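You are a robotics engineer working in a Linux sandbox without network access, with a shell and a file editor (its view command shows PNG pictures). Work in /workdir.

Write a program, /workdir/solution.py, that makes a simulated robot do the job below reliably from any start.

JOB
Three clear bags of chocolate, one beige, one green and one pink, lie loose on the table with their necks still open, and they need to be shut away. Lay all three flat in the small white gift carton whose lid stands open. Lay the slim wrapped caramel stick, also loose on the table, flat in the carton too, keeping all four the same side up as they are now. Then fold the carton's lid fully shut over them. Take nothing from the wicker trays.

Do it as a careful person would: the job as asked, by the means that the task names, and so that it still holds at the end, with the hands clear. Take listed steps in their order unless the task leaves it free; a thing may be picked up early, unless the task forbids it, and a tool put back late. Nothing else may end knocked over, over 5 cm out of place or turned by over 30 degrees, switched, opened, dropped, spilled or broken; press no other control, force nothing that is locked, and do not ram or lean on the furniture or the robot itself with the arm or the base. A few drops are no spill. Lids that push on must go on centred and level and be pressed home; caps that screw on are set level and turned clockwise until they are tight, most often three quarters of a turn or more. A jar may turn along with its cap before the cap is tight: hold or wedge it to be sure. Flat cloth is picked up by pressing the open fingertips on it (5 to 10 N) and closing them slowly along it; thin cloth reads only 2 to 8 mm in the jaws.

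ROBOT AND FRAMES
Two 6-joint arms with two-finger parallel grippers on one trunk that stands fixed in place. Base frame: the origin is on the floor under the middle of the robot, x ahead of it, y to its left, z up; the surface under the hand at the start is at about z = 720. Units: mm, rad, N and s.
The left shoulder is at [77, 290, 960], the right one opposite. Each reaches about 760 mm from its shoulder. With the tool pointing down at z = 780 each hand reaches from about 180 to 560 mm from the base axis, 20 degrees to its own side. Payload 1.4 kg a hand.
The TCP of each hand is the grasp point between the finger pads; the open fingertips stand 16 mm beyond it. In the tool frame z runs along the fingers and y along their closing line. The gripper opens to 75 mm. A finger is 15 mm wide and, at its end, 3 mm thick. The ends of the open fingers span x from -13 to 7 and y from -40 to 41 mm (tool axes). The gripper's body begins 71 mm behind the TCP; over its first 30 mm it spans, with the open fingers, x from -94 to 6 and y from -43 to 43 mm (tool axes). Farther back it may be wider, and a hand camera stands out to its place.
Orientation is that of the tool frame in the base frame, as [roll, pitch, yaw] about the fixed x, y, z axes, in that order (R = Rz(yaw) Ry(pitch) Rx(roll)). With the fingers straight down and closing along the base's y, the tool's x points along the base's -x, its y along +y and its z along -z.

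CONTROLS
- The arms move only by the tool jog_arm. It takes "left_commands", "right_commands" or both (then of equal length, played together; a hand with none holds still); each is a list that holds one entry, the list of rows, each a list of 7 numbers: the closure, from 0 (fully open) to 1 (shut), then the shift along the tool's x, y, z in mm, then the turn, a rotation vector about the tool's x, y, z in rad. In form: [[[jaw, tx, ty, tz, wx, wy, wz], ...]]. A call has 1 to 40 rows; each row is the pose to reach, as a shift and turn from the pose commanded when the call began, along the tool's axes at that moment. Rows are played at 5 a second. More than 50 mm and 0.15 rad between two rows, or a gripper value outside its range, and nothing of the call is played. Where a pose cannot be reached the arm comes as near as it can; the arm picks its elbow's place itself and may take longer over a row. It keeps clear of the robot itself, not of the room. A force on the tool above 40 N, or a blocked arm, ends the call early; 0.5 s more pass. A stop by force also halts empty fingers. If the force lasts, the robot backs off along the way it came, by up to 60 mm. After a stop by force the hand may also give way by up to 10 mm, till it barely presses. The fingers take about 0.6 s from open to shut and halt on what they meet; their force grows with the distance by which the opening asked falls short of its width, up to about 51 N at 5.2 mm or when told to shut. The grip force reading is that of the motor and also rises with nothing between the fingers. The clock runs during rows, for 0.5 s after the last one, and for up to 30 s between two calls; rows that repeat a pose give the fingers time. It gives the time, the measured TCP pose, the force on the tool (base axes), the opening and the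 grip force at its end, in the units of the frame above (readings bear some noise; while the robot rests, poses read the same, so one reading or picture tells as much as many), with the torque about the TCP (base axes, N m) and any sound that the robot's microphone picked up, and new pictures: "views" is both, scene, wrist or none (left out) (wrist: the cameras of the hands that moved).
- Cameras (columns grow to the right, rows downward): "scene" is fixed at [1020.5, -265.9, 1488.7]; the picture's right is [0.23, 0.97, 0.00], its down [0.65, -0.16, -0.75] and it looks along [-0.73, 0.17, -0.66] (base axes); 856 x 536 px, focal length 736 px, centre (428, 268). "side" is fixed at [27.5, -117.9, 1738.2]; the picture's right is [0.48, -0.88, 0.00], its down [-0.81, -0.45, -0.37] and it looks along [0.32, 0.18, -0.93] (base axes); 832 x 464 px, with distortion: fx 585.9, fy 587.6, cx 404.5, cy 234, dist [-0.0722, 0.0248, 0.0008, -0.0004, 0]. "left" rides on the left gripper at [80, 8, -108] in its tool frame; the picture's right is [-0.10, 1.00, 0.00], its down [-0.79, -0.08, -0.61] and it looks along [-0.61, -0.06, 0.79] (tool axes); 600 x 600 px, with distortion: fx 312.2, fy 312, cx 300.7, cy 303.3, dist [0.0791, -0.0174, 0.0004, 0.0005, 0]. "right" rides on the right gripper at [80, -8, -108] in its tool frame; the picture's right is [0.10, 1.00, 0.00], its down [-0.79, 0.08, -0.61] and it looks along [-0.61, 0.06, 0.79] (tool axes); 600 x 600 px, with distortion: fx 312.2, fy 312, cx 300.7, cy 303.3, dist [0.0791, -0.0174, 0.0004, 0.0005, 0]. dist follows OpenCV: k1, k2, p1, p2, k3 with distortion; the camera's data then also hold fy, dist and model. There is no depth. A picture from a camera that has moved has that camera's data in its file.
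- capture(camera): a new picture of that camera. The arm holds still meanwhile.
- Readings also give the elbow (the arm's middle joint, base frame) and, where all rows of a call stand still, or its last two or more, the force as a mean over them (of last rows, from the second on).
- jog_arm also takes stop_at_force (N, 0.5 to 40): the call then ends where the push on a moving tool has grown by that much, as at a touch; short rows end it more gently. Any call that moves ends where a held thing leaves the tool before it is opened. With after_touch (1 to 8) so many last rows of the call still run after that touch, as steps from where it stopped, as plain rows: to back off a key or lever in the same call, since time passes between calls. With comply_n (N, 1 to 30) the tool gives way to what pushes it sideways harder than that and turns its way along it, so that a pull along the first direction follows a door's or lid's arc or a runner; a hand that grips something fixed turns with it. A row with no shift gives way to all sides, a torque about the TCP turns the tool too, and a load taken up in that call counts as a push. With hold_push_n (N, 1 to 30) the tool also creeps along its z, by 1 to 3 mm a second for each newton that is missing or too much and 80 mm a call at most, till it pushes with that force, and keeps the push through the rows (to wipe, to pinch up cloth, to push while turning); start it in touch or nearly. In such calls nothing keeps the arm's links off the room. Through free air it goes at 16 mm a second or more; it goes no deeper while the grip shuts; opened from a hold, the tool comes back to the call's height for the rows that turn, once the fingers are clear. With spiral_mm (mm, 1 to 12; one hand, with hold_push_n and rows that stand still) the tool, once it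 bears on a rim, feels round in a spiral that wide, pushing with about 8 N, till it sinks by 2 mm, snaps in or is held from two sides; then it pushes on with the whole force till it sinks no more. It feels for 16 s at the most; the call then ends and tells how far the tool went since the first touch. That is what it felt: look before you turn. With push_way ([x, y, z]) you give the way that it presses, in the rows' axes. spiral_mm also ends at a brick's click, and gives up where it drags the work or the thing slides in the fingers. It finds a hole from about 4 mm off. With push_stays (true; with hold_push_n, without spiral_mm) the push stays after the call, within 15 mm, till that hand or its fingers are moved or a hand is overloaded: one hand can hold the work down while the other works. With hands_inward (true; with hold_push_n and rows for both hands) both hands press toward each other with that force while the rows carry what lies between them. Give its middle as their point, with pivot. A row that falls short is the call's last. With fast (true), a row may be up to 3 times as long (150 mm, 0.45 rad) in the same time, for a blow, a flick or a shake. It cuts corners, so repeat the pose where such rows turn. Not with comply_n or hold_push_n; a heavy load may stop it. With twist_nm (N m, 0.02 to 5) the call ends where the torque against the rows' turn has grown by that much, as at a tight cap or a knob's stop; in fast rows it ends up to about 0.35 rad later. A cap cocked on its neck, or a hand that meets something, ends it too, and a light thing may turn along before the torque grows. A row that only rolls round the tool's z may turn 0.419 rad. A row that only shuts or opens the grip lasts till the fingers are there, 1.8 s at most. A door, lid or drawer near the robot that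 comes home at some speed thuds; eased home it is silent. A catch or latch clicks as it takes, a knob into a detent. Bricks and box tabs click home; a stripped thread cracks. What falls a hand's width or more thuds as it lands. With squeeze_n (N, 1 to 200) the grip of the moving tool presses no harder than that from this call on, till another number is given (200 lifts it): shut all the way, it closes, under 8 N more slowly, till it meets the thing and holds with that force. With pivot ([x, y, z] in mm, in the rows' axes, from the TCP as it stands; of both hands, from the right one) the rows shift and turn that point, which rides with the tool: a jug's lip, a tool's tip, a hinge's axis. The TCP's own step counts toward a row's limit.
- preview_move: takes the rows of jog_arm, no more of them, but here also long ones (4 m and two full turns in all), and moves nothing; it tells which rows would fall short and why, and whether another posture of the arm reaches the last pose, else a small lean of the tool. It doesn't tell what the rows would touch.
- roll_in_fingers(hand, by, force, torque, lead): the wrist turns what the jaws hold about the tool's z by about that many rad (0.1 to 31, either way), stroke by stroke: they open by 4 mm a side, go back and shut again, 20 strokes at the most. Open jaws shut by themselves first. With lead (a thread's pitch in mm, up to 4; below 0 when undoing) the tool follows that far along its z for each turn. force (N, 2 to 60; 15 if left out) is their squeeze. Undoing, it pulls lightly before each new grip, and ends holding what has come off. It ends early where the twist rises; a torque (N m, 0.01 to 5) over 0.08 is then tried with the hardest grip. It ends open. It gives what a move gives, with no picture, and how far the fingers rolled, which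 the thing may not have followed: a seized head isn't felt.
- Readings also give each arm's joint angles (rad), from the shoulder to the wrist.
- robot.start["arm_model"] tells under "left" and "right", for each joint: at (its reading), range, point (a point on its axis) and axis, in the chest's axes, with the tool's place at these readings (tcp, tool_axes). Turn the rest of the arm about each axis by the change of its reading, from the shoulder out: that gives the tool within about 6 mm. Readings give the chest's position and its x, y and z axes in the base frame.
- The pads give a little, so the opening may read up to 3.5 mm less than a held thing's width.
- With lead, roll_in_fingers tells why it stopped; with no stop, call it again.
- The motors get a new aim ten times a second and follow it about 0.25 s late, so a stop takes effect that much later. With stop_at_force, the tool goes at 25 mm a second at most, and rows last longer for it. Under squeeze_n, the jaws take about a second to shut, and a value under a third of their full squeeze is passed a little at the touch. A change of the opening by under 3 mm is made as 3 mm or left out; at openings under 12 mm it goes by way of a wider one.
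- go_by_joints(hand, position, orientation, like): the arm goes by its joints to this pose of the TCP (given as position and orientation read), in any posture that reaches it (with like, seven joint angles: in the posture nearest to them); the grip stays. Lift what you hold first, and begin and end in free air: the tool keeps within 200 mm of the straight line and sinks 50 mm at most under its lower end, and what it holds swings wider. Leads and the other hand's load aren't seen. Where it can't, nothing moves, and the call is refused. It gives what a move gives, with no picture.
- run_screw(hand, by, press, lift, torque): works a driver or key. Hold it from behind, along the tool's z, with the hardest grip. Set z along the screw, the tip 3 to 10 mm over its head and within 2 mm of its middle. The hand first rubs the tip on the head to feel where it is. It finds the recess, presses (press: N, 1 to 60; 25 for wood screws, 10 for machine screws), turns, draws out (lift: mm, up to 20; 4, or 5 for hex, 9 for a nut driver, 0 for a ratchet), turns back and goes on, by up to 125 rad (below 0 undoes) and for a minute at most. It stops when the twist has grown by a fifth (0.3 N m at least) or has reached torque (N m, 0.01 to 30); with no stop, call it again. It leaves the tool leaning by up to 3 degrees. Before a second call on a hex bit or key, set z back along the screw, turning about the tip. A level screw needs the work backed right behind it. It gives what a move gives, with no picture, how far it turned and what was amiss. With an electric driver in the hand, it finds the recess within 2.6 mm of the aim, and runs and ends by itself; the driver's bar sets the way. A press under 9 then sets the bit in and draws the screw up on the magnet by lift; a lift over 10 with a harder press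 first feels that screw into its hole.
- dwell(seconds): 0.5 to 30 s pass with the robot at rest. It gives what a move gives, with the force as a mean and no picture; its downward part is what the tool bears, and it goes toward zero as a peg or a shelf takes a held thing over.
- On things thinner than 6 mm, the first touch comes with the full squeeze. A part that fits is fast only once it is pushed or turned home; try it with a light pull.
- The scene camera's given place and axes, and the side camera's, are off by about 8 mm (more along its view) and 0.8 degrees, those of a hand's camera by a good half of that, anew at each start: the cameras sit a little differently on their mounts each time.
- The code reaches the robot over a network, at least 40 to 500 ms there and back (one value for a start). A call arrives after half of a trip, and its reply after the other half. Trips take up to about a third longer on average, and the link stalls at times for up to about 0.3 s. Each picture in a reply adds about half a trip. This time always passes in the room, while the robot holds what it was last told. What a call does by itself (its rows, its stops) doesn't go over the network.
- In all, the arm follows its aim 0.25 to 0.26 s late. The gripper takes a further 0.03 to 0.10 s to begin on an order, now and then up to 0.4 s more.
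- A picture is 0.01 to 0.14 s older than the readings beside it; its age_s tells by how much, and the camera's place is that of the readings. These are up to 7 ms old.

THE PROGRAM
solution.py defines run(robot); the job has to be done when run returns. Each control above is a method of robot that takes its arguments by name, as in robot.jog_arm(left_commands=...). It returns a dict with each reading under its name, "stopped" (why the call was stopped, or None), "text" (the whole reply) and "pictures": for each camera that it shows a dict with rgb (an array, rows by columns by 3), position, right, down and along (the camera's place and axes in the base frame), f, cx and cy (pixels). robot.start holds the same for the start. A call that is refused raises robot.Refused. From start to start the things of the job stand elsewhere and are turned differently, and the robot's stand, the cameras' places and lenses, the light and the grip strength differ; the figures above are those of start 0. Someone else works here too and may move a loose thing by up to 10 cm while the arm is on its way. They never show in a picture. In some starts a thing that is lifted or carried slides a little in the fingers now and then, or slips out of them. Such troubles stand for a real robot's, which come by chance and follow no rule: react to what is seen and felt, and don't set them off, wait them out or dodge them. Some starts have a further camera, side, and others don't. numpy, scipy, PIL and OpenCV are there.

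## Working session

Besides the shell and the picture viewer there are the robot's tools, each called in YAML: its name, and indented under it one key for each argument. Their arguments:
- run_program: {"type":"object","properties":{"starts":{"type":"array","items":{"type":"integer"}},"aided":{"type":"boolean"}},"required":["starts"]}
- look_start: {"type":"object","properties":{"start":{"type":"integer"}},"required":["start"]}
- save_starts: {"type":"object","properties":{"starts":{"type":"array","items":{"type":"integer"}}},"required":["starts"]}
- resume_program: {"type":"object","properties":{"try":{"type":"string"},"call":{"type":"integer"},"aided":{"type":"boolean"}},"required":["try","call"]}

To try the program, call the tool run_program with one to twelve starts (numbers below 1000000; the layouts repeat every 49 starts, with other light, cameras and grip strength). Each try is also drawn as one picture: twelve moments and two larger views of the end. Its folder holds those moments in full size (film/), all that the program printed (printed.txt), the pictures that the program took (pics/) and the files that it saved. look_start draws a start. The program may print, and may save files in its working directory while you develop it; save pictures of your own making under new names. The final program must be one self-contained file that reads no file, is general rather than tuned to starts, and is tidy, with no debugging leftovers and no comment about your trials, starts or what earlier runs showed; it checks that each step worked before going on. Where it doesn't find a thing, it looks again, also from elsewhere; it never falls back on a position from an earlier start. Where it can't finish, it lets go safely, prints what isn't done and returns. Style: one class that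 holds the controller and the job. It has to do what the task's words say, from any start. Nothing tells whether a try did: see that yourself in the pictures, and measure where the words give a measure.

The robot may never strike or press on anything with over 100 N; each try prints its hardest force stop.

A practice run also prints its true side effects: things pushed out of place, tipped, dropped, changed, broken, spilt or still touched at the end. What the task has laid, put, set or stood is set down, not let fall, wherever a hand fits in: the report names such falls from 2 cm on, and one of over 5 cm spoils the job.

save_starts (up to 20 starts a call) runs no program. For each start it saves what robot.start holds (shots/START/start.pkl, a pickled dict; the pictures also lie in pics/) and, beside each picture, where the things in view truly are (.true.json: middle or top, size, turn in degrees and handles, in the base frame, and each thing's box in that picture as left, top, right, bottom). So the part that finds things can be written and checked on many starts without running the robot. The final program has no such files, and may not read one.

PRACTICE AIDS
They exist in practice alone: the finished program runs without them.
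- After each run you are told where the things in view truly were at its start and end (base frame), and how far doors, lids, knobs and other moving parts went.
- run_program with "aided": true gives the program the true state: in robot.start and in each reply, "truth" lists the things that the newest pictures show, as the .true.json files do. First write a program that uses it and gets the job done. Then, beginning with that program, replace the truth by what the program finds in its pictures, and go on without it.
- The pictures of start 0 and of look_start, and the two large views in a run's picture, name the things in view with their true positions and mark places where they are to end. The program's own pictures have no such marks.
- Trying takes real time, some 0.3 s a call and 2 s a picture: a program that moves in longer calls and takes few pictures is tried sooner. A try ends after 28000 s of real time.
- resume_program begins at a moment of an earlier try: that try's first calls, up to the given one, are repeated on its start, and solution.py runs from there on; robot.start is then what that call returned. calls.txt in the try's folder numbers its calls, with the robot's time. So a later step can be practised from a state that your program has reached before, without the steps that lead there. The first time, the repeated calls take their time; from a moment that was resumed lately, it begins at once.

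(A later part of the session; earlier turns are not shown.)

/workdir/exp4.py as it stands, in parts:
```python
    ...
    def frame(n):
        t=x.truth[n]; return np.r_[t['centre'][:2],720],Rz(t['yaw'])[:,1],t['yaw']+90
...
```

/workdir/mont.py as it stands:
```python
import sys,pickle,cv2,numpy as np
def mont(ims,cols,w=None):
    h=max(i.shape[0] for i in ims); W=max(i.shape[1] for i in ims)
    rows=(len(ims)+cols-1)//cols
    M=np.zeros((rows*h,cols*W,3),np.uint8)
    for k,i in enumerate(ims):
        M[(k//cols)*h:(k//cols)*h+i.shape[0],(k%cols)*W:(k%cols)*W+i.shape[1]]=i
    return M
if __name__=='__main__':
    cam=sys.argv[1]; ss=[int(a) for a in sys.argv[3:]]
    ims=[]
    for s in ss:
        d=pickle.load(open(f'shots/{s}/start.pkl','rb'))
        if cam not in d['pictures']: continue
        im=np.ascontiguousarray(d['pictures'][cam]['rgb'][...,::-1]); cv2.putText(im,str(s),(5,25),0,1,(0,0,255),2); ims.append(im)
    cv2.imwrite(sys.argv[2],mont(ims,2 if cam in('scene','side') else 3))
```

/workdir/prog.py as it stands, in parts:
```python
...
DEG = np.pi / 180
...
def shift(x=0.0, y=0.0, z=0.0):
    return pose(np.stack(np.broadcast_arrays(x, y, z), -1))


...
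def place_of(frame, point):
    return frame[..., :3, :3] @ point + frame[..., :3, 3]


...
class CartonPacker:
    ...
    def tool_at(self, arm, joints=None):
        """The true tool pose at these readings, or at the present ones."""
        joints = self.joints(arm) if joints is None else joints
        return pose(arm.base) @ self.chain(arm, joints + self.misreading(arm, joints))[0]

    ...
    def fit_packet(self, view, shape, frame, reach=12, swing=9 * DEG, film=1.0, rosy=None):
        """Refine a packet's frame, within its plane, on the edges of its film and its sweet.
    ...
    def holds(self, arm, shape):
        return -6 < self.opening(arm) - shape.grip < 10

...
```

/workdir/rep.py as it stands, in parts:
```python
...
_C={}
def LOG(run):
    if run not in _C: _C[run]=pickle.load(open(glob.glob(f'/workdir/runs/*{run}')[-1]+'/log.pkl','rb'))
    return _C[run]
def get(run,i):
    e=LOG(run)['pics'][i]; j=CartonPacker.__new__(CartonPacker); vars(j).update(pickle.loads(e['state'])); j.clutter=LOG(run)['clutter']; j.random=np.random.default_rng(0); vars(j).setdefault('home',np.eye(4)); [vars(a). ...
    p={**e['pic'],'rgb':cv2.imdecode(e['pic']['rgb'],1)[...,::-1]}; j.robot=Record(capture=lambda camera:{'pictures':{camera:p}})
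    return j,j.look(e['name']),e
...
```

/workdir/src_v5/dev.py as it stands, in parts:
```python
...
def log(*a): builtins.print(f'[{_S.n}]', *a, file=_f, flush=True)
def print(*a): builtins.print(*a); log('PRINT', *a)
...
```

run_program:
  starts: [26,5,9,13,18,22]
  aided: true

```text
start 26: the program ran to its end; ended at 1104 s after 349 calls; force stops 0; side effects: spare stick tipped; picture: runs/035_start26/film.png
truly, at the start (base frame, mm): filled almond bag middle [340.0, -132.0, 724.0], turned -158.0 degrees; gift carton top [504.0, 44.0, 722.0], turned -110.0 degrees; filled matcha bag middle [531.0, -279.0, 724.0], turned -87.0 degrees; filled strawberry bag middle [444.0, 279.0, 724.0], turned -14.0 degrees; spare caramel slim stick middle [647.0, 99.0, 723.0], turned -7.0 degrees; gift carton lid middle [475.0, -35.0, 810.0], turned to 120.1 degrees (shut 0.0, open 150.0); gift carton middle [504.0, 44.0, 739.0], turned -110.0 degrees; berry cake middle [430.0, -431.0, 760.0], turned -94.0 degrees; berry cake middle [460.0, -433.0, 759.0], turned -95.0 degrees; lemon cake middle [496.0, -432.0, 762.0], turned -95.0 degrees; cake menu card middle [393.0, -473.0, 757.0], turned -95.0 degrees; lemon cake middle [525.0, -433.0, 762.0], turned -95.0 degrees; pistachio cake middle [432.0, -487.0, 761.0], turned -95.0 degrees; lemon cake middle [555.0, -435.0, 764.0], turned -95.0 degrees; pistachio cake middle [462.0, -490.0, 761.0], turned -95.0 degrees
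truly, at the end (base frame, mm): filled almond bag middle [340.0, -132.0, 724.0], turned -158.0 degrees; gift carton top [504.0, 44.0, 722.0], turned -110.0 degrees; filled matcha bag middle [531.0, -279.0, 724.0], turned -87.0 degrees; filled strawberry bag middle [503.0, 44.0, 728.0], turned 70.0 degrees; spare caramel slim stick middle [495.0, 40.0, 736.0], turned -102.0 degrees; gift carton lid middle [475.0, -35.0, 810.0], turned to 120.3 degrees (shut 0.0, open 150.0); berry cake middle [430.0, -431.0, 760.0], turned -94.0 degrees; berry cake middle [460.0, -433.0, 759.0], turned -95.0 degrees; cake menu card middle [393.0, -473.0, 757.0], turned -95.0 degrees; lemon cake middle [496.0, -432.0, 762.0], turned -95.0 degrees; pistachio cake middle [432.0, -487.0, 761.0], turned -95.0 degrees; pistachio cake middle [462.0, -490.0, 761.0], turned -95.0 degrees; lemon cake middle [525.0, -433.0, 762.0], turned -95.0 degrees; white cake middle [494.0, -487.0, 762.0], turned -95.0 degrees; lemon cake middle [555.0, -435.0, 764.0], turned -95.0 degrees; white cake middle [526.0, -487.0, 764.0], turned -95.0 degrees
truly, parts that move: gift carton lid turns from 0 (shut) to 150 (open) degrees: 120.1 at the start, 120.1 to 120.3 on the way, 120.3 at the end
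Setback: the caramel stick is not where it was left.
Setback: no loose caramel stick is to be seen.
Setback: no loose caramel stick is to be seen.
Setback: no loose caramel stick is to be seen.
Setback: no loose caramel stick is to be seen.
Setback: no loose caramel stick is to be seen.
Setback: no loose caramel stick is to be seen.
[([495.0, 40.0, 736.0], 180)]

start 5: the program ran to its end; ended at 1154 s after 446 calls; force stops 0; side effects: none; picture: runs/035_start5/film.png
truly, at the start (base frame, mm): filled almond bag middle [284.0, -63.0, 724.0], turned -123.0 degrees; gift carton top [331.0, 106.0, 722.0], turned -54.0 degrees; filled matcha bag middle [447.0, -182.0, 724.0], turned 83.0 degrees; filled strawberry bag middle [251.0, 397.0, 724.0], turned -19.0 degrees; spare caramel slim stick middle [421.0, 337.0, 723.0], turned 46.0 degrees; gift carton lid middle [380.0, 38.0, 810.0], turned to 120.1 degrees (shut 0.0, open 150.0); gift carton middle [331.0, 106.0, 739.0], turned -54.0 degrees; blueberry name card middle [575.0, -195.0, 734.0], turned -89.0 degrees; sponge middle [522.0, 491.0, 736.0]; berry cake middle [320.0, -399.0, 760.0], turned -86.0 degrees; berry cake middle [350.0, -397.0, 759.0], turned -87.0 degrees; lemon cake middle [386.0, -391.0, 762.0], turned -86.0 degrees; blueberry chocolate bar middle [626.0, -195.0, 755.0], turned -93.0 degrees; lemon cake middle [415.0, -388.0, 762.0], turned -87.0 degrees
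truly, at the end (base frame, mm): filled almond bag middle [284.0, -63.0, 724.0], turned -123.0 degrees; gift carton top [333.0, 110.0, 722.0], turned -56.0 degrees; filled matcha bag middle [340.0, 115.0, 728.0], turned 112.0 degrees; filled strawberry bag middle [251.0, 397.0, 724.0], turned -19.0 degrees; spare caramel slim stick middle [332.0, 113.0, 736.0], turned -58.0 degrees; gift carton lid middle [380.0, 39.0, 809.0], turned to 120.9 degrees (shut 0.0, open 150.0); berry cake middle [320.0, -399.0, 760.0], turned -86.0 degrees; berry cake middle [350.0, -397.0, 759.0], turned -87.0 degrees; lemon cake middle [386.0, -391.0, 762.0], turned -86.0 degrees; lemon cake middle [415.0, -388.0, 762.0], turned -87.0 degrees; lemon cake middle [444.0, -385.0, 764.0], turned -86.0 degrees; pistachio cake middle [331.0, -455.0, 761.0], turned -87.0 degrees; pistachio cake middle [360.0, -453.0, 761.0], turned -87.0 degrees; white cake middle [391.0, -445.0, 762.0], turned -87.0 degrees; cake menu card middle [289.0, -446.0, 757.0], turned -87.0 degrees; white cake middle [423.0, -441.0, 764.0], turned -86.0 degrees
truly, parts that move: gift carton lid turns from 0 (shut) to 150 (open) degrees: 120.1 at the start, 120.1 to 120.9 on the way, 120.9 at the end; spray bottle trigger turns from 0 (shut) to 20 (open) degrees: -0 at the start, -0 to -0 on the way, -0 at the end
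Setback: the right hand has missed the caramel stick.
Setback: the right hand has missed the caramel stick.
Setback: the right hand has missed the caramel stick.
Setback: the right hand has missed the caramel stick.
Setback: the caramel stick does not lie in the carton.
[([332.0, 113.0, 736.0], 0)]

start 9: the program ran to its end; ended at 731 s after 261 calls; force stops 0; side effects: none; picture: runs/035_start9/film.png
truly, at the start (base frame, mm): filled almond bag middle [239.0, -106.0, 724.0], turned -50.0 degrees; gift carton top [449.0, 12.0, 722.0], turned -180.0 degrees; filled matcha bag middle [381.0, -294.0, 724.0], turned 85.0 degrees; filled strawberry bag middle [387.0, 196.0, 724.0], turned 45.0 degrees; spare caramel slim stick middle [616.0, 170.0, 723.0], turned -77.0 degrees; gift carton lid middle [365.0, 11.0, 810.0], turned to 120.1 degrees (shut 0.0, open 150.0); gift carton middle [449.0, 12.0, 739.0], turned -180.0 degrees; berry cake middle [275.0, -441.0, 760.0], turned -94.0 degrees; berry cake middle [304.0, -443.0, 759.0], turned -95.0 degrees; lemon cake middle [341.0, -443.0, 762.0], turned -94.0 degrees; lemon cake middle [370.0, -443.0, 762.0], turned -95.0 degrees; blueberry name card middle [557.0, -275.0, 734.0], turned -97.0 degrees; lemon cake middle [400.0, -445.0, 764.0], turned -95.0 degrees; caramel name card middle [550.0, -343.0, 734.0], turned -97.0 degrees; blueberry chocolate bar middle [607.0, -283.0, 755.0], turned -101.0 degrees; cake menu card middle [237.0, -483.0, 757.0], turned -95.0 degrees
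truly, at the end (base frame, mm): filled almond bag middle [239.0, -106.0, 724.0], turned -50.0 degrees; gift carton top [449.0, 12.0, 722.0], turned -180.0 degrees; filled matcha bag middle [381.0, -294.0, 724.0], turned 85.0 degrees; filled strawberry bag middle [448.0, 12.0, 728.0], turned 1.0 degrees; spare caramel slim stick middle [449.0, 7.0, 736.0], turned -180.0 degrees; gift carton lid middle [365.0, 11.0, 810.0], turned to 120.3 degrees (shut 0.0, open 150.0); lemon cake middle [341.0, -443.0, 762.0], turned -94.0 degrees; lemon cake middle [370.0, -443.0, 762.0], turned -95.0 degrees; berry cake middle [304.0, -443.0, 759.0], turned -95.0 degrees; berry cake middle [275.0, -441.0, 760.0], turned -94.0 degrees; lemon cake middle [400.0, -445.0, 764.0], turned -95.0 degrees; white cake middle [339.0, -497.0, 762.0], turned -95.0 degrees; white cake middle [371.0, -497.0, 764.0], turned -95.0 degrees; pistachio cake middle [307.0, -500.0, 761.0], turned -95.0 degrees; white cake middle [402.0, -499.0, 768.0], turned -95.0 degrees; pistachio cake middle [277.0, -498.0, 761.0], turned -95.0 degrees
truly, parts that move: gift carton lid turns from 0 (shut) to 150 (open) degrees: 120.1 at the start, 120.1 to 120.3 on the way, 120.3 at the end; spray bottle trigger turns from 0 (shut) to 20 (open) degrees: -0 at the start, -0 to -0 on the way, -0 at the end
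Setback: no grip brings the caramel stick to the carton.
Setback: no grip brings the caramel stick to the carton.
Setback: the caramel stick is not where it was left.
[([449.0, 7.0, 736.0], 0)]

start 13: the program ran to its end; ended at 691 s after 234 calls; force stops 0; side effects: spare stick doesn't lie flat; picture: runs/035_start13/film.png
truly, at the start (base frame, mm): filled almond bag middle [513.0, -108.0, 724.0], turned 171.0 degrees; gift carton top [314.0, -12.0, 722.0], turned -127.0 degrees; filled matcha bag middle [288.0, -216.0, 724.0], turned 171.0 degrees; filled strawberry bag middle [281.0, 195.0, 724.0], turned 178.0 degrees; spare caramel slim stick middle [413.0, 144.0, 723.0], turned 95.0 degrees; gift carton lid middle [263.0, -79.0, 810.0], turned to 120.1 degrees (shut 0.0, open 150.0); gift carton middle [314.0, -12.0, 739.0], turned -127.0 degrees; berry cake middle [428.0, -440.0, 760.0], turned -84.0 degrees; berry cake middle [458.0, -437.0, 759.0], turned -85.0 degrees; lemon cake middle [494.0, -430.0, 762.0], turned -84.0 degrees; lemon cake middle [523.0, -425.0, 762.0], turned -85.0 degrees; cake menu card middle [399.0, -488.0, 757.0], turned -85.0 degrees; lemon cake middle [552.0, -422.0, 764.0], turned -84.0 degrees; pistachio cake middle [441.0, -496.0, 761.0], turned -85.0 degrees; pistachio cake middle [471.0, -492.0, 761.0], turned -85.0 degrees; white cake middle [501.0, -484.0, 762.0], turned -85.0 degrees
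truly, at the end (base frame, mm): filled almond bag middle [513.0, -108.0, 724.0], turned 171.0 degrees; gift carton top [312.0, -15.0, 722.0], turned -127.0 degrees; filled matcha bag middle [288.0, -216.0, 724.0], turned 171.0 degrees; filled strawberry bag middle [312.0, -12.0, 728.0], turned -128.0 degrees; spare caramel slim stick middle [328.0, -30.0, 747.0], turned -127.0 degrees; gift carton lid middle [262.0, -83.0, 810.0], turned to 120.5 degrees (shut 0.0, open 150.0); berry cake middle [428.0, -440.0, 760.0], turned -84.0 degrees; berry cake middle [458.0, -437.0, 759.0], turned -85.0 degrees; cake menu card middle [399.0, -488.0, 757.0], turned -85.0 degrees; lemon cake middle [494.0, -430.0, 762.0], turned -84.0 degrees; pistachio cake middle [441.0, -496.0, 761.0], turned -85.0 degrees; lemon cake middle [523.0, -425.0, 762.0], turned -85.0 degrees; pistachio cake middle [471.0, -492.0, 761.0], turned -85.0 degrees; white cake middle [501.0, -484.0, 762.0], turned -85.0 degrees; lemon cake middle [552.0, -422.0, 764.0], turned -84.0 degrees; white cake middle [533.0, -478.0, 764.0], turned -84.0 degrees
truly, parts that move: gift carton lid turns from 0 (shut) to 150 (open) degrees: 120.1 at the start, 120.1 to 120.5 on the way, 120.5 at the end; spray bottle trigger turns from 0 (shut) to 20 (open) degrees: -0 at the start, -0 to -0 on the way, -0 at the end
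Setback: the caramel stick is not where it was left.
[([328.0, -30.0, 747.0], 12)]

start 18: the program ran to its end; ended at 1168 s after 379 calls; force stops 0; side effects: spare stick tipped; picture: runs/035_start18/film.png
truly, at the start (base frame, mm): filled almond bag middle [241.0, -142.0, 724.0], turned 88.0 degrees; gift carton top [322.0, -20.0, 722.0], turned -109.0 degrees; filled matcha bag middle [218.0, -238.0, 724.0], turned -66.0 degrees; filled strawberry bag middle [267.0, 191.0, 724.0], turned -42.0 degrees; spare caramel slim stick middle [422.0, 85.0, 723.0], turned -90.0 degrees; gift carton lid middle [295.0, -100.0, 810.0], turned to 120.1 degrees (shut 0.0, open 150.0); gift carton middle [322.0, -20.0, 739.0], turned -109.0 degrees; blueberry name card middle [557.0, -332.0, 734.0], turned -96.0 degrees; lemon cake middle [343.0, -501.0, 762.0], turned -94.0 degrees; lemon cake middle [372.0, -502.0, 762.0], turned -94.0 degrees; berry cake middle [306.0, -502.0, 759.0], turned -94.0 degrees; berry cake middle [277.0, -500.0, 760.0], turned -94.0 degrees; lemon cake middle [402.0, -504.0, 764.0], turned -94.0 degrees; caramel name card middle [551.0, -400.0, 734.0], turned -96.0 degrees; blueberry chocolate bar middle [607.0, -340.0, 755.0], turned -100.0 degrees; paper cup middle [599.0, -77.0, 759.0], turned -94.0 degrees
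truly, at the end (base frame, mm): filled almond bag middle [241.0, -142.0, 724.0], turned 88.0 degrees; gift carton top [322.0, -20.0, 722.0], turned -109.0 degrees; filled matcha bag middle [218.0, -238.0, 724.0], turned -66.0 degrees; filled strawberry bag middle [318.0, -20.0, 728.0], turned -109.0 degrees; spare caramel slim stick middle [322.0, -20.0, 736.0], turned -111.0 degrees; gift carton lid middle [295.0, -100.0, 810.0], turned to 120.2 degrees (shut 0.0, open 150.0); lemon cake middle [343.0, -501.0, 762.0], turned -94.0 degrees; lemon cake middle [372.0, -502.0, 762.0], turned -94.0 degrees; berry cake middle [306.0, -502.0, 759.0], turned -94.0 degrees; berry cake middle [277.0, -500.0, 760.0], turned -94.0 degrees; lemon cake middle [402.0, -504.0, 764.0], turned -94.0 degrees; white cake middle [341.0, -556.0, 762.0], turned -94.0 degrees; white cake middle [373.0, -556.0, 764.0], turned -94.0 degrees; blueberry name card middle [557.0, -332.0, 734.0], turned -96.0 degrees; pistachio cake middle [309.0, -559.0, 761.0], turned -95.0 degrees; white cake middle [404.0, -558.0, 768.0], turned -94.0 degrees
truly, parts that move: gift carton lid turns from 0 (shut) to 150 (open) degrees: 120.1 at the start, 120.1 to 120.2 on the way, 120.2 at the end; spray bottle trigger turns from 0 (shut) to 20 (open) degrees: -0 at the start, -0 to -0 on the way, -0 at the end
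Setback: the caramel stick is not where it was left.
Setback: no grip brings the caramel stick to the carton.
Setback: no grip brings the caramel stick to the carton.
Setback: no grip brings the caramel stick to the carton.
Setback: no grip brings the caramel stick to the carton.
Setback: no grip brings the caramel stick to the carton.
Setback: no grip brings the caramel stick to the carton.
[([322.0, -20.0, 736.0], 180)]

start 22: the program ran to its end; ended at 781 s after 387 calls; force stops 0; side effects: none; picture: runs/035_start22/film.png
truly, at the start (base frame, mm): filled almond bag middle [227.0, -170.0, 724.0], turned 163.0 degrees; gift carton top [412.0, 65.0, 722.0], turned 177.0 degrees; filled matcha bag middle [361.0, -188.0, 724.0], turned -79.0 degrees; filled strawberry bag middle [352.0, 218.0, 724.0], turned -84.0 degrees; spare caramel slim stick middle [666.0, 157.0, 723.0], turned -167.0 degrees; gift carton lid middle [328.0, 70.0, 810.0], turned to 120.1 degrees (shut 0.0, open 150.0); gift carton middle [412.0, 65.0, 739.0], turned 177.0 degrees; lemon cake middle [388.0, -373.0, 762.0], turned -87.0 degrees; blueberry name card middle [580.0, -179.0, 734.0], turned -89.0 degrees; berry cake middle [322.0, -380.0, 760.0], turned -87.0 degrees; berry cake middle [351.0, -378.0, 759.0], turned -87.0 degrees; lemon cake middle [417.0, -370.0, 762.0], turned -87.0 degrees; lemon cake middle [446.0, -368.0, 764.0], turned -87.0 degrees; caramel name card middle [581.0, -247.0, 734.0], turned -89.0 degrees; blueberry chocolate bar middle [630.0, -180.0, 755.0], turned -93.0 degrees; cake menu card middle [290.0, -427.0, 757.0], turned -87.0 degrees
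truly, at the end (base frame, mm): filled almond bag middle [227.0, -170.0, 724.0], turned 163.0 degrees; gift carton top [410.0, 65.0, 722.0], turned 177.0 degrees; filled matcha bag middle [361.0, -188.0, 724.0], turned -79.0 degrees; filled strawberry bag middle [411.0, 65.0, 728.0], turned 176.0 degrees; spare caramel slim stick middle [410.0, 64.0, 736.0], turned 177.0 degrees; gift carton lid middle [326.0, 70.0, 810.0], turned to 120.4 degrees (shut 0.0, open 150.0); berry cake middle [322.0, -380.0, 760.0], turned -87.0 degrees; berry cake middle [351.0, -378.0, 759.0], turned -87.0 degrees; lemon cake middle [388.0, -373.0, 762.0], turned -87.0 degrees; lemon cake middle [417.0, -370.0, 762.0], turned -87.0 degrees; lemon cake middle [446.0, -368.0, 764.0], turned -87.0 degrees; pistachio cake middle [332.0, -436.0, 761.0], turned -87.0 degrees; cake menu card middle [290.0, -427.0, 757.0], turned -87.0 degrees; pistachio cake middle [361.0, -434.0, 761.0], turned -88.0 degrees; white cake middle [392.0, -427.0, 762.0], turned -87.0 degrees; white cake middle [424.0, -423.0, 764.0], turned -87.0 degrees
truly, parts that move: gift carton lid turns from 0 (shut) to 150 (open) degrees: 120.1 at the start, 120.1 to 120.4 on the way, 120.4 at the end; spray bottle trigger turns from 0 (shut) to 20 (open) degrees: -0 at the start, -0 to -0 on the way, -0 at the end
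Setback: there is no room to turn the caramel stick back over.
Setback: there is no room to turn the caramel stick back over.
Setback: there is no room to turn the caramel stick back over.
Setback: there is no room to turn the caramel stick back over.
Setback: there is no room to turn the caramel stick back over.
Setback: there is no room to turn the caramel stick back over.
Setback: there is no room to turn the caramel stick back over.
[([410.0, 64.0, 736.0], 0)]
```

```bash
cd /workdir && for s in 5 9 13 18; do echo "== $s"; sed -n '/attempt flip/,$p' runs/035_start$s/out.txt | grep -E "read_side|DROPPED|find_stray|PRINT|plan_pass|plan_grip|set_jaw|count_in|attempt|lay" | cut -c1-150 | uniq -f1 | head -48; done
```

```text
== 5
[108] attempt flip True clock300.2 real481 cpu70 rss373
[115] plan_grip 0.2 right p23 s0 l0 a-12 w54 
[117] read_side p35 LABEL s0.68 moved[-1.  -0.6  0. ]/-1.5 ERR caramel [-3.5 -1.9  3. ]/179.0 sz7 tilt180
[117] plan_grip 0.2 right p23 s0 l0 a-12 w54 
[120] read_side p36 LABEL s0.86 moved[ 1.6 -0.4  0. ]/-1.5 ERR caramel [-10.1  -3.1  18. ]/179.0 sz7 tilt180
[128] set_jaw w28.6
[133] DROPPED True
[133] attempt drop True clock359.7 real573 cpu83 rss373
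[146] find_stray p43 s0.49 c0.82 [-0.2 -5.9 10.7]/-93.8 nod-23 ERR caramel [-0.8 -0.6 -1.3]/-179.8 sz7 tilt180
[146] plan_grip 1.1 right p30 s10 l0 a-12 w58 
[148] plan_grip 0.4 right p30 s0 l0 a-12 w54 
[160] set_jaw w41.9
[160] PRINT Setback: the right hand has missed the caramel stick.
[173] find_stray p51 s0.60 c0.64 [ 0.7 -6.5 12.5]/-89.5 nod-0 ERR caramel [-1.  -0.2  0.5]/-176.4 sz7 tilt180
[173] plan_grip 0.2 right p23 s0 l0 a-12 w54 
[185] set_jaw w41.2
[185] PRINT Setback: the right hand has missed the caramel stick.
[199] find_stray p59 s0.61 c0.63 [ 1.4 -6.5 12.5]/-89.8 nod-0 ERR caramel [-0.4  0.1  0.5]/-176.7 sz7 tilt180
[199] plan_grip 0.7 right p30 s0 l0 a-12 w54 
[211] set_jaw w42.4
[211] PRINT Setback: the right hand has missed the caramel stick.
[224] find_stray p67 s0.67 c0.65 [ 1.4 -5.3 12.5]/-91.9 nod-0 ERR caramel [-0.8  1.1  0.5]/-178.8 sz7 tilt180
[224] plan_grip 2.1 right p23 s-10 l0 a-12 w58 
[226] plan_grip 2.2 right p23 s-10 l0 a-12 w58 
[238] set_jaw w42.1
[238] PRINT Setback: the right hand has missed the caramel stick.
[251] find_stray p75 s0.68 c0.62 [-0.2 -7.  12.5]/-96.1 nod-0 ERR caramel [-3.1  1.6  0.5]/-177.7 sz7 tilt180
[251] plan_grip 1.9 right p7 s-10 l0 a5 w58 
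[253] plan_grip 2.2 right p7 s0 l0 a5 w54 
[265] set_jaw w28.6
[286] plan_grip 0.4 left p23 s0 l0 a-12 w54 
[288] read_side p83 LABEL s0.71 moved[-0.9 -0.4  0. ]/0.0 ERR caramel [-5.1 -0.6  6. ]/180.0 sz7 tilt180
[288] plan_grip 0.2 left p23 s0 l0 a-12 w54 
[291] read_side p84 LABEL s0.69 moved[-0.4 -0.5  0. ]/0.0 ERR caramel [-3.7  2.9  6. ]/180.0 sz7 tilt180
[299] set_jaw w28.3
[301] plan_pass [400.   0. 940.] n[0. 1. 0.]
[307] set_jaw w0.0
[327] plan_grip 0.0 left p7 s0 l0 a-12 w54 
[329] read_side p91 LABEL s0.67 moved[-0.3 -0.1  0. ]/0.0 ERR caramel [-0.9  1.8  6. ]/179.5 sz7 tilt180
[329] plan_grip 0.0 left p7 s0 l0 a-12 w54 
[332] read_side p92 LABEL s0.86 moved[ 0.  -0.1  0. ]/0.0 ERR caramel [-3.9  3.1 15. ]/178.0 sz7 tilt180
[339] set_jaw w28.3
[341] plan_pass [400.  60. 940.] n[0. 1. 0.]
[347] set_jaw w0.0
[368] plan_grip 0.0 left p7 s0 l0 a-12 w54 
[370] read_side p99 LABEL s0.80 moved[0.  0.5 0. ]/0.0 ERR caramel [ 3.8 -1.   9. ]/179.5 sz7 tilt180
[370] plan_grip 0.0 left p7 s0 l0 a-12 w54 
[373] read_side p100 LABEL s0.75 moved[0.2 0.8 0. ]/0.0 ERR caramel [7.7 0.  9. ]/179.5 sz7 tilt180
== 9
[107] attempt flip True clock301.5 real480 cpu68 rss364
[114] plan_grip 0.0 right p15 s0 l0 a-12 w54 
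[116] read_side p35 LABEL s0.96 moved[-0.5  0.5  0. ]/-0.0 ERR caramel [4.2 0.9 6. ]/180.0 sz7 tilt180
[116] plan_grip 0.0 right p15 s0 l0 a-12 w54 
[119] read_side p36 LABEL s0.88 moved[0. 0. 0.]/-0.0 ERR caramel [5.9 0.1 9. ]/180.0 sz7 tilt180
[126] set_jaw w28.3
[129] DROPPED False
[129] attempt drop True clock346.4 real544 cpu78 rss364
[144] find_stray p44 s0.81 c0.74 [ 88.7 226.9   7.9]/124.3 nod-5 ERR caramel [-38.2  -3.3   8.9]/-180.0 sz7 tilt180
[144] plan_grip inf right p-45 s-30 l-4 a-45 w70 
[144] count_in False [ 88.7 226.9   7.9]/124.3 carton ERR [-3.3  0.3  0. ]/0.8
[144] plan_grip inf right p-45 s-30 l-4 a-45 w70 
[146] read_side p45 LABEL s0.85 moved[-35.  -1.  -0.]/0.0 ERR caramel [ 3.4  0.1 16.5]/-180.0 sz7 tilt180
[146] plan_grip inf right p-45 s-30 l-4 a-45 w70 
[146] PRINT Setback: no grip brings the caramel stick to the carton.
[158] find_stray p52 s0.77 c0.72 [ 92.3 225.7   8.2]/125.5 nod-1 ERR caramel [-35.3  -1.1   9.2]/-178.7 sz7 tilt180
[158] plan_grip inf right p-45 s-30 l-4 a-45 w70 
[158] count_in False [ 92.3 225.7   8.2]/125.5 carton ERR [-3.4  0.4  0. ]/0.8
[158] plan_grip inf right p-45 s-30 l-4 a-45 w70 
[160] read_side p53 LABEL s0.79 moved[-35.6  -0.7   0. ]/-0.0 ERR caramel [ 6.2  1.3 22.4]/179.8 sz7 tilt180
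[160] plan_grip inf right p-45 s-30 l-4 a-45 w70 
[160] PRINT Setback: no grip brings the caramel stick to the carton.
[177] PRINT Setback: the caramel stick is not where it was left.
[182] plan_grip 0.0 right p15 s0 l0 a-12 w54 
[184] read_side p67 LABEL s0.95 moved[-0.5  0.5  0. ]/0.0 ERR caramel [3.9 0.8 6. ]/-179.0 sz7 tilt180
[184] plan_grip 0.0 right p15 s0 l0 a-12 w54 
[187] read_side p68 LABEL s0.91 moved[-1.   0.5  0. ]/-0.0 ERR caramel [4.9 0.3 6. ]/179.5 sz7 tilt180
[195] set_jaw w28.6
[197] plan_pass [470.  60. 940.] n[ 0.3 -0.9  0. ]
[204] set_jaw w29.4
[225] plan_grip 0.0 left p7 s0 l0 a-12 w54 
[227] read_side p75 plain s0.61 moved[0. 0. 0.]/-0.0 ERR caramel [-0.8  3.   6. ]/-1.5 sz7 tilt0
[227] plan_grip 0.0 left p7 s0 l0 a-12 w54 
[230] read_side p76 plain s0.69 moved[0. 0. 0.]/0.0 ERR caramel [-3.8  2.   6. ]/-0.0 sz7 tilt0
[237] set_jaw w28.3
[242] fit_packet p78 lay o0.00 s0.86 r0.10 c1.00 t1.36 moved[0. 0. 0.]/-0.0 ERR caramel [ 0.4  2.6 -1. ]/-0.2 sz7 tilt0
[256] fit_packet p79 lay o0.00 s0.86 r0.10 c0.99 t1.40 moved[-2. -1.  0.]/-0.0 ERR caramel [-2.2  2.8  0.5]/-0.2 sz7 tilt0
[256] count_in True [-0.5  1.  12.5]/89.9 carton ERR [-2.3  1.8  0. ]/-0.1
[256] attempt pack True clock725.1 real1137 cpu182 rss364
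[261] PRINT [([449.0, 7.0, 736.0], 0)]
== 13
[108] attempt flip True clock333.7 real536 cpu74 rss406
[115] plan_grip 0.0 right p7 s0 l0 a-12 w54 
[117] read_side p35 LABEL s0.79 moved[-0.  -0.5  0. ]/0.0 ERR caramel [ 1.9 -0.1  9. ]/179.5 sz7 tilt180
[117] plan_grip 0.0 right p7 s0 l0 a-12 w54 
[120] read_side p36 LABEL s0.84 moved[ 0.  -0.1  0. ]/0.0 ERR caramel [ 3.8 -2.1  6. ]/179.5 sz7 tilt180
[128] set_jaw w28.6
[131] DROPPED False
[131] attempt drop True clock391.8 real617 cpu87 rss406
[150] PRINT Setback: the caramel stick is not where it was left.
[155] plan_grip 0.0 right p7 s0 l0 a-12 w54 
[157] read_side p51 LABEL s0.79 moved[ 0.  -0.3  0. ]/0.0 ERR caramel [ 1.7 -1.4  9. ]/-179.0 sz7 tilt180
[157] plan_grip 0.0 right p7 s0 l0 a-12 w54 
[160] read_side p52 LABEL s0.75 moved[ 0.5 -0.   0. ]/0.0 ERR caramel [ 2.2 -2.4  6. ]/179.5 sz7 tilt180
[168] set_jaw w28.6
[170] plan_pass [470.  60. 880.] n[ 0. -1.  0.]
[178] set_jaw w29.8
[199] plan_grip 0.0 left p7 s0 l0 a-12 w54 
[201] read_side p59 plain s0.60 moved[-0. -0.  0.]/0.0 ERR caramel [-0.2  0.4  9. ]/-1.5 sz7 tilt0
[201] plan_grip 0.0 left p7 s0 l0 a-12 w54 
[204] read_side p60 plain s0.69 moved[ 0. -0.  0.]/0.0 ERR caramel [-3.1 -0.7  3. ]/-1.5 sz7 tilt0
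[211] set_jaw w28.6
[215] fit_packet p62 lay o0.00 s0.76 r0.13 c0.97 t1.27 moved[-18.1   1.1   0. ]/3.0 ERR caramel [-15.4   1.4   0.3]/-0.1 sz7 tilt1
[229] fit_packet p63 lay o0.00 s0.74 r0.13 c0.99 t1.26 moved[16.9 -3.4  0. ]/-1.5 ERR caramel [  2.3  -1.6 -10.5]/-1.9 sz7 tilt12
[229] count_in True [ 2.6 20.8 12.5]/88.5 carton ERR [1.1 3.3 0. ]/-0.4
[229] attempt pack True clock682.7 real1057 cpu148 rss422
[234] PRINT [([328.0, -30.0, 747.0], 12)]
== 18
[112] attempt flip True clock314.1 real520 cpu78 rss366
[119] plan_grip 0.1 right p0 s0 l0 a-12 w54 
[121] read_side p35 LABEL s0.71 moved[-0.9 -0.   0. ]/-0.0 ERR caramel [-0.8  0.1  6. ]/179.0 sz7 tilt180
[121] plan_grip 0.2 right p-7 s0 l0 a-12 w54 
[124] read_side p36 LABEL s0.65 moved[-0.1  0.1  0. ]/-0.0 ERR caramel [-2.6  0.1  6. ]/179.0 sz7 tilt180
[132] set_jaw w28.3
[136] DROPPED True
[136] attempt drop True clock364.6 real598 cpu92 rss366
[155] PRINT Setback: the caramel stick is not where it was left.
[190] plan_grip inf left p-45 s-30 l-4 a-45 w70 
[190] PRINT Setback: no grip brings the caramel stick to the carton.
[224] plan_grip inf left p-45 s-30 l-4 a-45 w70 
[224] PRINT Setback: no grip brings the caramel stick to the carton.
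[262] plan_grip inf left p-45 s-30 l-4 a-45 w70 
[262] PRINT Setback: no grip brings the caramel stick to the carton.
[301] plan_grip inf left p-45 s-30 l-4 a-45 w70 
[301] PRINT Setback: no grip brings the caramel stick to the carton.
[341] plan_grip inf left p-45 s-30 l-4 a-45 w70 
[341] PRINT Setback: no grip brings the caramel stick to the carton.
[375] plan_grip inf left p-45 s-30 l-4 a-45 w70 
[375] PRINT Setback: no grip brings the caramel stick to the carton.
[375] attempt pack False clock1161.5 real1640 cpu255 rss520
[379] PRINT [([322.0, -20.0, 736.0], 180)]
```

```bash
cd /workdir && grep -A14 "read_side p60" runs/035_start13/out.txt | cut -c1-170; OMP_NUM_THREADS=1 python3 rep.py 035_start13 61 62 63 035_start5 85 86 93; echo; cat runs/0{2[3-9],3[0-5]}*/out.txt | grep "fit_packet" | grep -E " (pick|lay) " | awk '{print}' | python3 -c "
import sys,re
for l in sys.stdin:
    m=re.search(r'moved\[\s*(-?[\d.]+)',l); e=re.search(r'ERR \w+ \[\s*(-?[\d.]+)',l)
    if abs(float(m[1]))>=11 or (e and abs(float(e[1]))>11): print(l.strip()[:150])
"; cat runs/0{2[3-9],3[0-5]}*/out.txt | grep "fit_packet" | grep -cE " (pick|lay) "
```

```text
[204] read_side p60 plain s0.69 moved[ 0. -0.  0.]/0.0 ERR caramel [-3.1 -0.7  3. ]/-1.5 sz7 tilt0
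[210] lower h0.0 d[ 2.3 -1.1] rot[-0.3  0.1 -0.2] F[0.0, 0.8, 0.1]
[211] set_jaw w28.6
[213] fit_packet p61 pick o0.39 s0.83 r0.13 c0.99 t1.71 moved[ 3.9 -1.2  0. ]/-3.0 ERR caramel [-0.9 -1.  -0.9]/-3.1 sz7 tilt0
[215] fit_packet p62 lay o0.00 s0.76 r0.13 c0.97 t1.27 moved[-18.1   1.1   0. ]/3.0 ERR caramel [-15.4   1.4   0.3]/-0.1 sz7 tilt1
[215] fit_carton p62 left met60 share0.87 lid121.0 ERR [1.1 3.3 1.7]/-0.4
[217] slide miss[ 0.2  1.7 -1.3]
[224] lower h7.7 d[ 1.6 -1.2] rot[ 0.1 -0.5 -0.1] F[3.9, -3.7, 2.0]
[229] fit_packet p63 lay o0.00 s0.74 r0.13 c0.99 t1.26 moved[16.9 -3.4  0. ]/-1.5 ERR caramel [  2.3  -1.6 -10.5]/-1.9 sz7 tilt12
[229] count_in True [ 2.6 20.8 12.5]/88.5 carton ERR [1.1 3.3 0. ]/-0.4
[229] attempt pack True clock682.7 real1057 cpu148 rss422
[234] track_carton [315.  -16.7 720. ]/-127.2 lid121.0 ERR [-0.4  3.4  0. ]/-0.2
[234] note_packets p67 bag 2.32 [ 289. -220.] | bag 2.08 [ 515. -110.]
[234] PRINT [([328.0, -30.0, 747.0], 12)]

[64] fit_packet p27 lay o0.07 s0.54 r0.05 c1.00 t1.07 moved[-12.   -0.7   0. ]/-1.5 ERR almond [-10.5  -0.7   7.2]/-1.4 sz8 tilt9
[257] fit_packet p75 pick o0.30 s0.74 r0.08 c0.96 t1.53 moved[-12.   -0.7  -0. ]/-1.5 ERR caramel [-4.3 -3.6  0.6]/-2.1 sz7 tilt1
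[193] fit_packet p58 pick o0.15 s0.61 r0.08 c1.00 t1.28 moved[-12.   -0.7   0. ]/-1.5 ERR caramel [ 0.5 -0.6 -0. ]/-1.5 sz7 tilt2
[195] fit_packet p59 lay o0.16 s0.67 r0.08 c1.00 t1.20 moved[-12.   -0.3   0. ]/1.5 ERR almond [ 4.   1.5 63. ]/-5.9 sz8 tilt0
[163] fit_packet p48 pick o0.43 s0.67 r0.05 c1.00 t1.61 moved[-11.   0.   0.]/-0.0 ERR almond [-6.3 -0.6  1.3]/-1.0 sz8 tilt0
[201] fit_packet p57 pick o0.22 s0.64 r0.09 c1.00 t1.41 moved[-18.   0.   0.]/0.0 ERR caramel [-12.2  -5.4  -1. ]/0.0 sz7 tilt0
[89] fit_packet p29 pick o0.39 s0.77 r0.05 c1.00 t1.66 moved[11.  0.  0.]/-0.0 ERR almond [ 2.3 -2.3  2.1]/0.5 sz8 tilt0
[96] fit_packet p35 pick o0.26 s0.62 r0.05 c1.00 t1.40 moved[-16.    0.6   0. ]/1.5 ERR almond [-5.9 -0.2  1.7]/2.3 sz8 tilt0
[85] fit_packet p29 pick o0.32 s0.81 r-0.18 c0.85 t1.52 moved[11.  0.  0.]/-0.0 ERR matcha [-2.1 -0.4 -2. ]/0.9 sz8 tilt0
[180] fit_packet p52 pick o0.36 s0.62 r0.06 c1.00 t1.51 moved[14.  -0.4  0. ]/-1.5 ERR caramel [-3.1 -5.4  2.6]/-1.5 sz7 tilt1
[48] fit_packet p20 pick o0.36 s0.67 r0.05 c1.00 t1.58 moved[-15.    0.4   0. ]/-1.5 ERR almond [-8.9  1.6  4.7]/-0.6 sz8 tilt1
[49] fit_packet p20 pick o0.41 s0.68 r0.01 c1.00 t1.61 moved[-12.   -0.3   0. ]/1.5 ERR almond [-8.5 -0.3  1.5]/1.7 sz8 tilt1
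[146] fit_packet p43 pick o0.58 s0.70 r0.14 c0.92 t1.70 moved[11.  0. -0.]/-0.0 ERR strawberry [ 0.4 -4.9  5.7]/0.6 sz8 tilt3
[271] fit_packet p75 pick o0.28 s0.57 r0.08 c0.98 t1.37 moved[11.   0.3 -0. ]/1.5 ERR caramel [ 1.2 -1.7  5.9]/1.2 sz7 tilt0
[141] fit_packet p43 pick o0.38 s0.65 r0.17 c0.98 t1.52 moved[16.   1.4 -0. ]/1.5 ERR strawberry [ 0.6 -3.1  3.1]/1.7 sz8 tilt1
[51] fit_packet p20 pick o0.31 s0.44 r0.08 c1.00 t1.29 moved[-18.    0.4   0. ]/-4.5 ERR caramel [-6.7 -8.   9.4]/-4.7 sz7 tilt1
[215] fit_packet p62 lay o0.00 s0.76 r0.13 c0.97 t1.27 moved[-18.1   1.1   0. ]/3.0 ERR caramel [-15.4   1.4   0.3]/-0.1 sz7 tilt1
[229] fit_packet p63 lay o0.00 s0.74 r0.13 c0.99 t1.26 moved[16.9 -3.4  0. ]/-1.5 ERR caramel [  2.3  -1.6 -10.5]/-1.9 sz7 tilt12
[89] fit_packet p29 pick o0.16 s0.49 r0.08 c1.00 t1.20 moved[-16.   -0.2   0. ]/-3.0 ERR caramel [ 1.6 -7.8  6.7]/-4.2 sz7 tilt4
[132] fit_packet p37 pick o0.30 s0.38 r-0.02 c1.00 t1.22 moved[-14.1   2.3   0. ]/3.0 ERR caramel [11.8  1.9  3.9]/-177.2 sz7 tilt179
[130] fit_packet p37 pick o0.41 s0.47 r-0.02 c1.00 t1.40 moved[-16.1   0.7   0. ]/4.5 ERR caramel [ 4.9 -3.   0.5]/-175.6 sz7 tilt179
273
```

View /workdir/v/a.png

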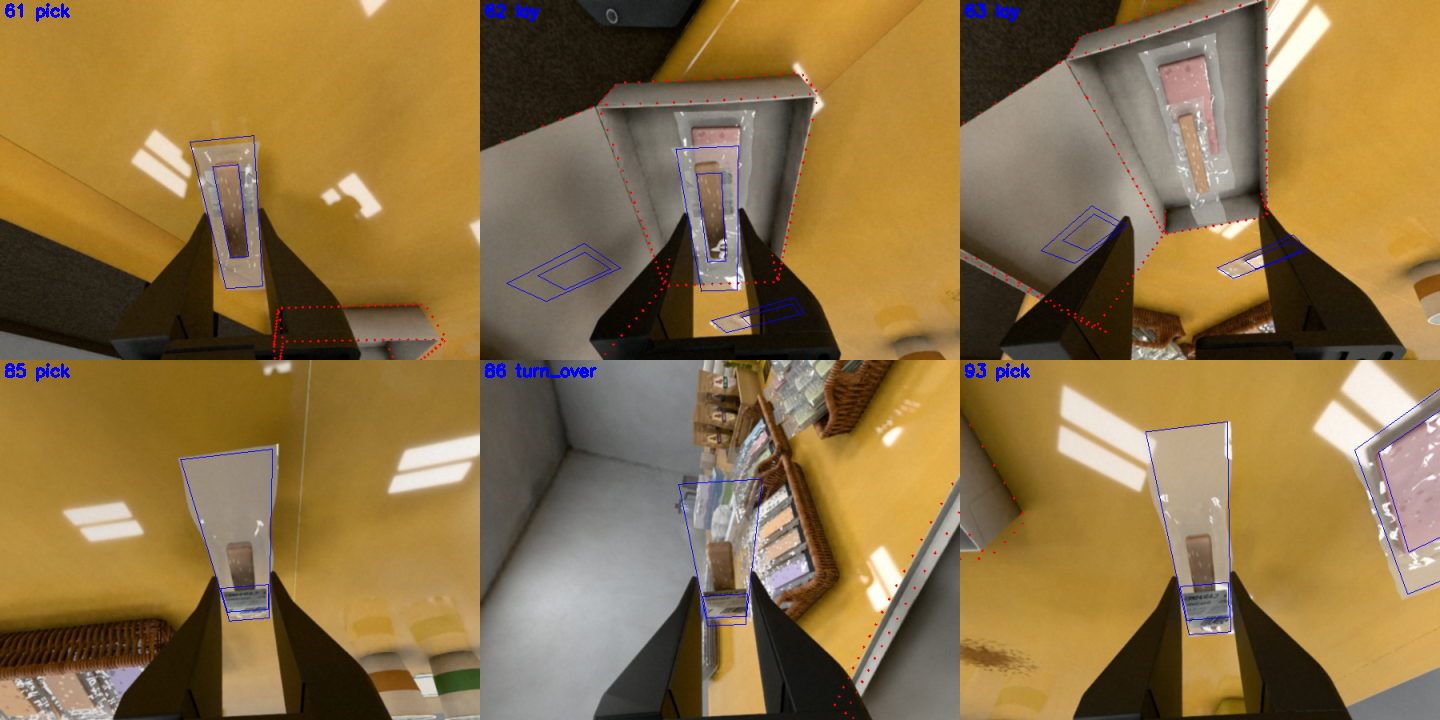

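```bash
cd /workdir && cat > t57.py <<'E'
from rep import *
import rep
runs=[os.path.basename(r) for r in sorted(glob.glob('runs/0[123]*')) if os.path.exists(r+'/log.pkl') and int(os.path.basename(r)[:3])>=19]
n=0
for run in runs[int(sys.argv[1])::2]:
    L=LOG(run)
    for i,e in enumerate(L['pics']):
        if e['why'] not in('pick','lay'): continue
        st=pickle.loads(e['state'])
        if not st['arms'][e['name']].held: continue
        j,v,e=get(run,i); arm=j.arms[v.name]; held=arm.held
        if not j.holds(arm,held.shape) or (inv(held.frame)@arm.mount)[2,3]<42: continue
        sq=Record(**vars(held.shape)); sq.film,sq.sweet=np.array([sq.film,sq.sweet])*[1,.9]
        h=j.tool_at(arm)@held.frame@shift(z=-3); film=1.0*(e['why']=='pick')
        a,b=(j.fit_packet(v,sq,h,r,15.5*DEG,film,held.rosy) for r in(5,18)); n+=1
        d=(inv(h)@b.frame)[:2,3]
        if abs(d).max()>(6 if not film else 9):
            t=min((t for k,t in e['truth'].items() if 'carton' not in k and ('stick' in k)==('stick' in sq.name)),key=lambda t:norm(h[:3,3]-t['centre']),default=None)
            tr=place_of(inv(h),np.array(t['centre']))[:2].round() if t else None
            print(run,i,e['why'],sq.name[:3],'wide',d.round(),'gain %.2f'%(b.total-a.total),'true',tr,t and t.get('tilt'),flush=True)
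    rep._C.clear()
print(n)
E
export OMP_NUM_THREADS=1 OPENBLAS_NUM_THREADS=1; (timeout 560 python3 t57.py 0 & timeout 560 python3 t57.py 1; wait) 2>&1 | sort -k3,3 | tail -60; python3 t48.py | tail -30
```

```text
199
200
019_start8 45 lay bag wide [ 9. -0.] gain 0.02 true [-1.  3.] 6
020_start78 22 lay bag wide [7. 0.] gain 0.02 true [6. 2.] 2
021_start51 30 lay bag wide [-6.  0.] gain 0.05 true [-2.  0.] 2
021_start51 59 lay car wide [-11.   0.] gain 0.01 true [1. 1.] 1
021_start63 23 lay bag wide [7. 0.] gain 0.09 true [ 9. -4.] 2
027_start48 27 lay bag wide [-12.  -1.] gain 0.01 true [-2.  0.] 9
031_start26 44 lay bag wide [7. 0.] gain 0.01 true [-4.  0.] 1
031_start45 59 lay car wide [-12.  -0.] gain 0.07 true [-2. -1.] 1
032_start1003 58 lay car wide [9. 0.] gain 0.03 true [11.  0.] 1
032_start1028 36 lay bag wide [ 7. -1.] gain 0.13 true [7. 1.] 3
033_start1009 21 lay bag wide [8. 0.] gain 0.01 true [6. 1.] 1
033_start1036 21 lay bag wide [ 9. -0.] gain 0.11 true [ 9. -2.] 0
035_start13 62 lay car wide [-18.   1.] gain 0.04 true [-3.  0.] 1
019_start26 47 pick car wide [-13.  -2.] gain 0.39 true [-13.   5.] 0
020_start56 43 pick bag wide [11.  1.] gain 0.23 true [11.  3.] 1
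020_start69 50 pick bag wide [14.  1.] gain 0.30 true [14. -3.] 1
020_start69 57 pick bag wide [-14.   3.] gain 0.39 true [-9.  0.] 0
020_start78 21 pick bag wide [-11.   0.] gain 0.12 true [-3. -1.] 1
021_start51 44 pick bag wide [12.  0.] gain 0.40 true [11.  2.] 1
021_start51 58 pick car wide [-11.   1.] gain 0.16 true [-12.   2.] 1
021_start65 60 pick car wide [-13.  -0.] gain 0.21 true [-4.  2.] 1
021_start67 45 pick bag wide [18.  0.] gain 0.33 true [21.  3.] 0
022_start116 67 pick bag wide [18.  0.] gain 0.35 true [18.  0.] 1
022_start121 44 pick bag wide [13.  0.] gain 0.34 true [12. -2.] 0
022_start121 60 pick car wide [-13.   0.] gain 0.11 true [-12.   4.] 1
022_start66 38 pick bag wide [11.  0.] gain 0.12 true [7. 2.] 1
022_start67 53 pick bag wide [15.  2.] gain 0.47 true [12.  3.] 0
027_start43 29 pick bag wide [-10.   0.] gain 0.08 true [-6. -3.] 0
031_start26 75 pick car wide [-12.  -1.] gain 0.25 true [-8.  3.] 1
031_start4 39 pick bag wide [10.  0.] gain 0.21 true [11. -1.] 0
031_start45 58 pick car wide [-12.  -1.] gain 0.21 true [-12.  -0.] 2
032_start1003 48 pick bag wide [-11.   0.] gain 0.09 true [-5.  1.] 0
032_start1003 57 pick car wide [-18.   0.] gain 0.13 true [-6.  5.] 0
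032_start1008 29 pick bag wide [11.  0.] gain 0.12 true [9. 2.] 0
032_start1028 35 pick bag wide [-16.   1.] gain 0.24 true [-10.   1.] 0
032_start981 29 pick bag wide [11.  0.] gain 0.22 true [13.  0.] 0
032_start981 52 pick car wide [14. -0.] gain 0.22 true [17.  5.] 1
033_start1009 20 pick bag wide [-15.   0.] gain 0.17 true [-6. -1.] 1
033_start1036 43 pick bag wide [11.  0.] gain 0.12 true [11.  5.] 3
033_start1036 75 pick car wide [11.  0.] gain 0.03 true [10.  2.] 0
033_start987 43 pick bag wide [16.  1.] gain 0.36 true [15.  5.] 1
034_start26 20 pick car wide [-18.   0.] gain 0.10 true [-11.   8.] 1
035_start22 71 pick car wide [-10.  -1.] gain 0.24 true [-4.  2.] 0
035_start26 29 pick car wide [-16.  -0.] gain 0.09 true [-18.   8.] 4
035_start26 37 pick car wide [-14.   2.] gain 0.22 true [-2.  4.] 179
035_start5 29 pick car wide [-9.  1.] gain 0.06 true [-5.  0.] 1
035_start5 37 pick car wide [-16.   1.] gain 0.37 true [-11.  -2.] 179
035_start5 85 pick car wide [-9. -1.] gain 0.08 true [-2.  1.] 179
035_start5 93 pick car wide [-10.  -0.] gain 0.20 true [-4.  3.] 180
015_start2 almond h13 along4 nod0 roll0 dc195 -> z724.0 tilt0 went [ 502. -141.] turn-23
016_start26 matcha h154 along-10 nod-4 roll-1 dc197 -> z724.0 tilt0 went [15. -3.] turn-0
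017_start12 caramel h34 along-16 nod0 roll-0 dc208 -> z723.0 tilt0 went [-1. -2.] turn-1
017_start17 caramel h35 along-13 nod0 roll0 dc25 -> z730.0 tilt20 went [329.  58.] turn-111
020_start53 matcha h70 along-14 nod-2 roll-0 dc118 -> z724.0 tilt0 went [  5. -14.] turn-8
021_start59 caramel h33 along-19 nod0 roll0 dc232 -> z723.0 tilt0 went [440. 334.] turn20
021_start67 caramel h69 along-30 nod-0 roll-0 dc53 -> z734.0 tilt138 went [ 3. 27.] turn-177
021_start72 almond h188 along-12 nod0 roll-0 dc197 -> z724.0 tilt0 went [ 19. -11.] turn2
022_start116 matcha h69 along-14 nod1 roll-1 dc223 -> z724.0 tilt0 went [ 21. -25.] turn-4
031_start26 strawberry h73 along-9 nod3 roll-2 dc54 -> z724.0 tilt0 went [ 11. -30.] turn13
031_start26 matcha h155 along-14 nod-3 roll-0 dc161 -> z724.0 tilt0 went [ 18. -12.] turn4
031_start26 caramel h65 along-4 nod4 roll2 dc214 -> z723.0 tilt180 went [-29. -31.] turn171
033_start1036 caramel h61 along-14 nod-11 roll-3 dc231 -> z723.0 tilt0 went [79. 32.] turn2
```

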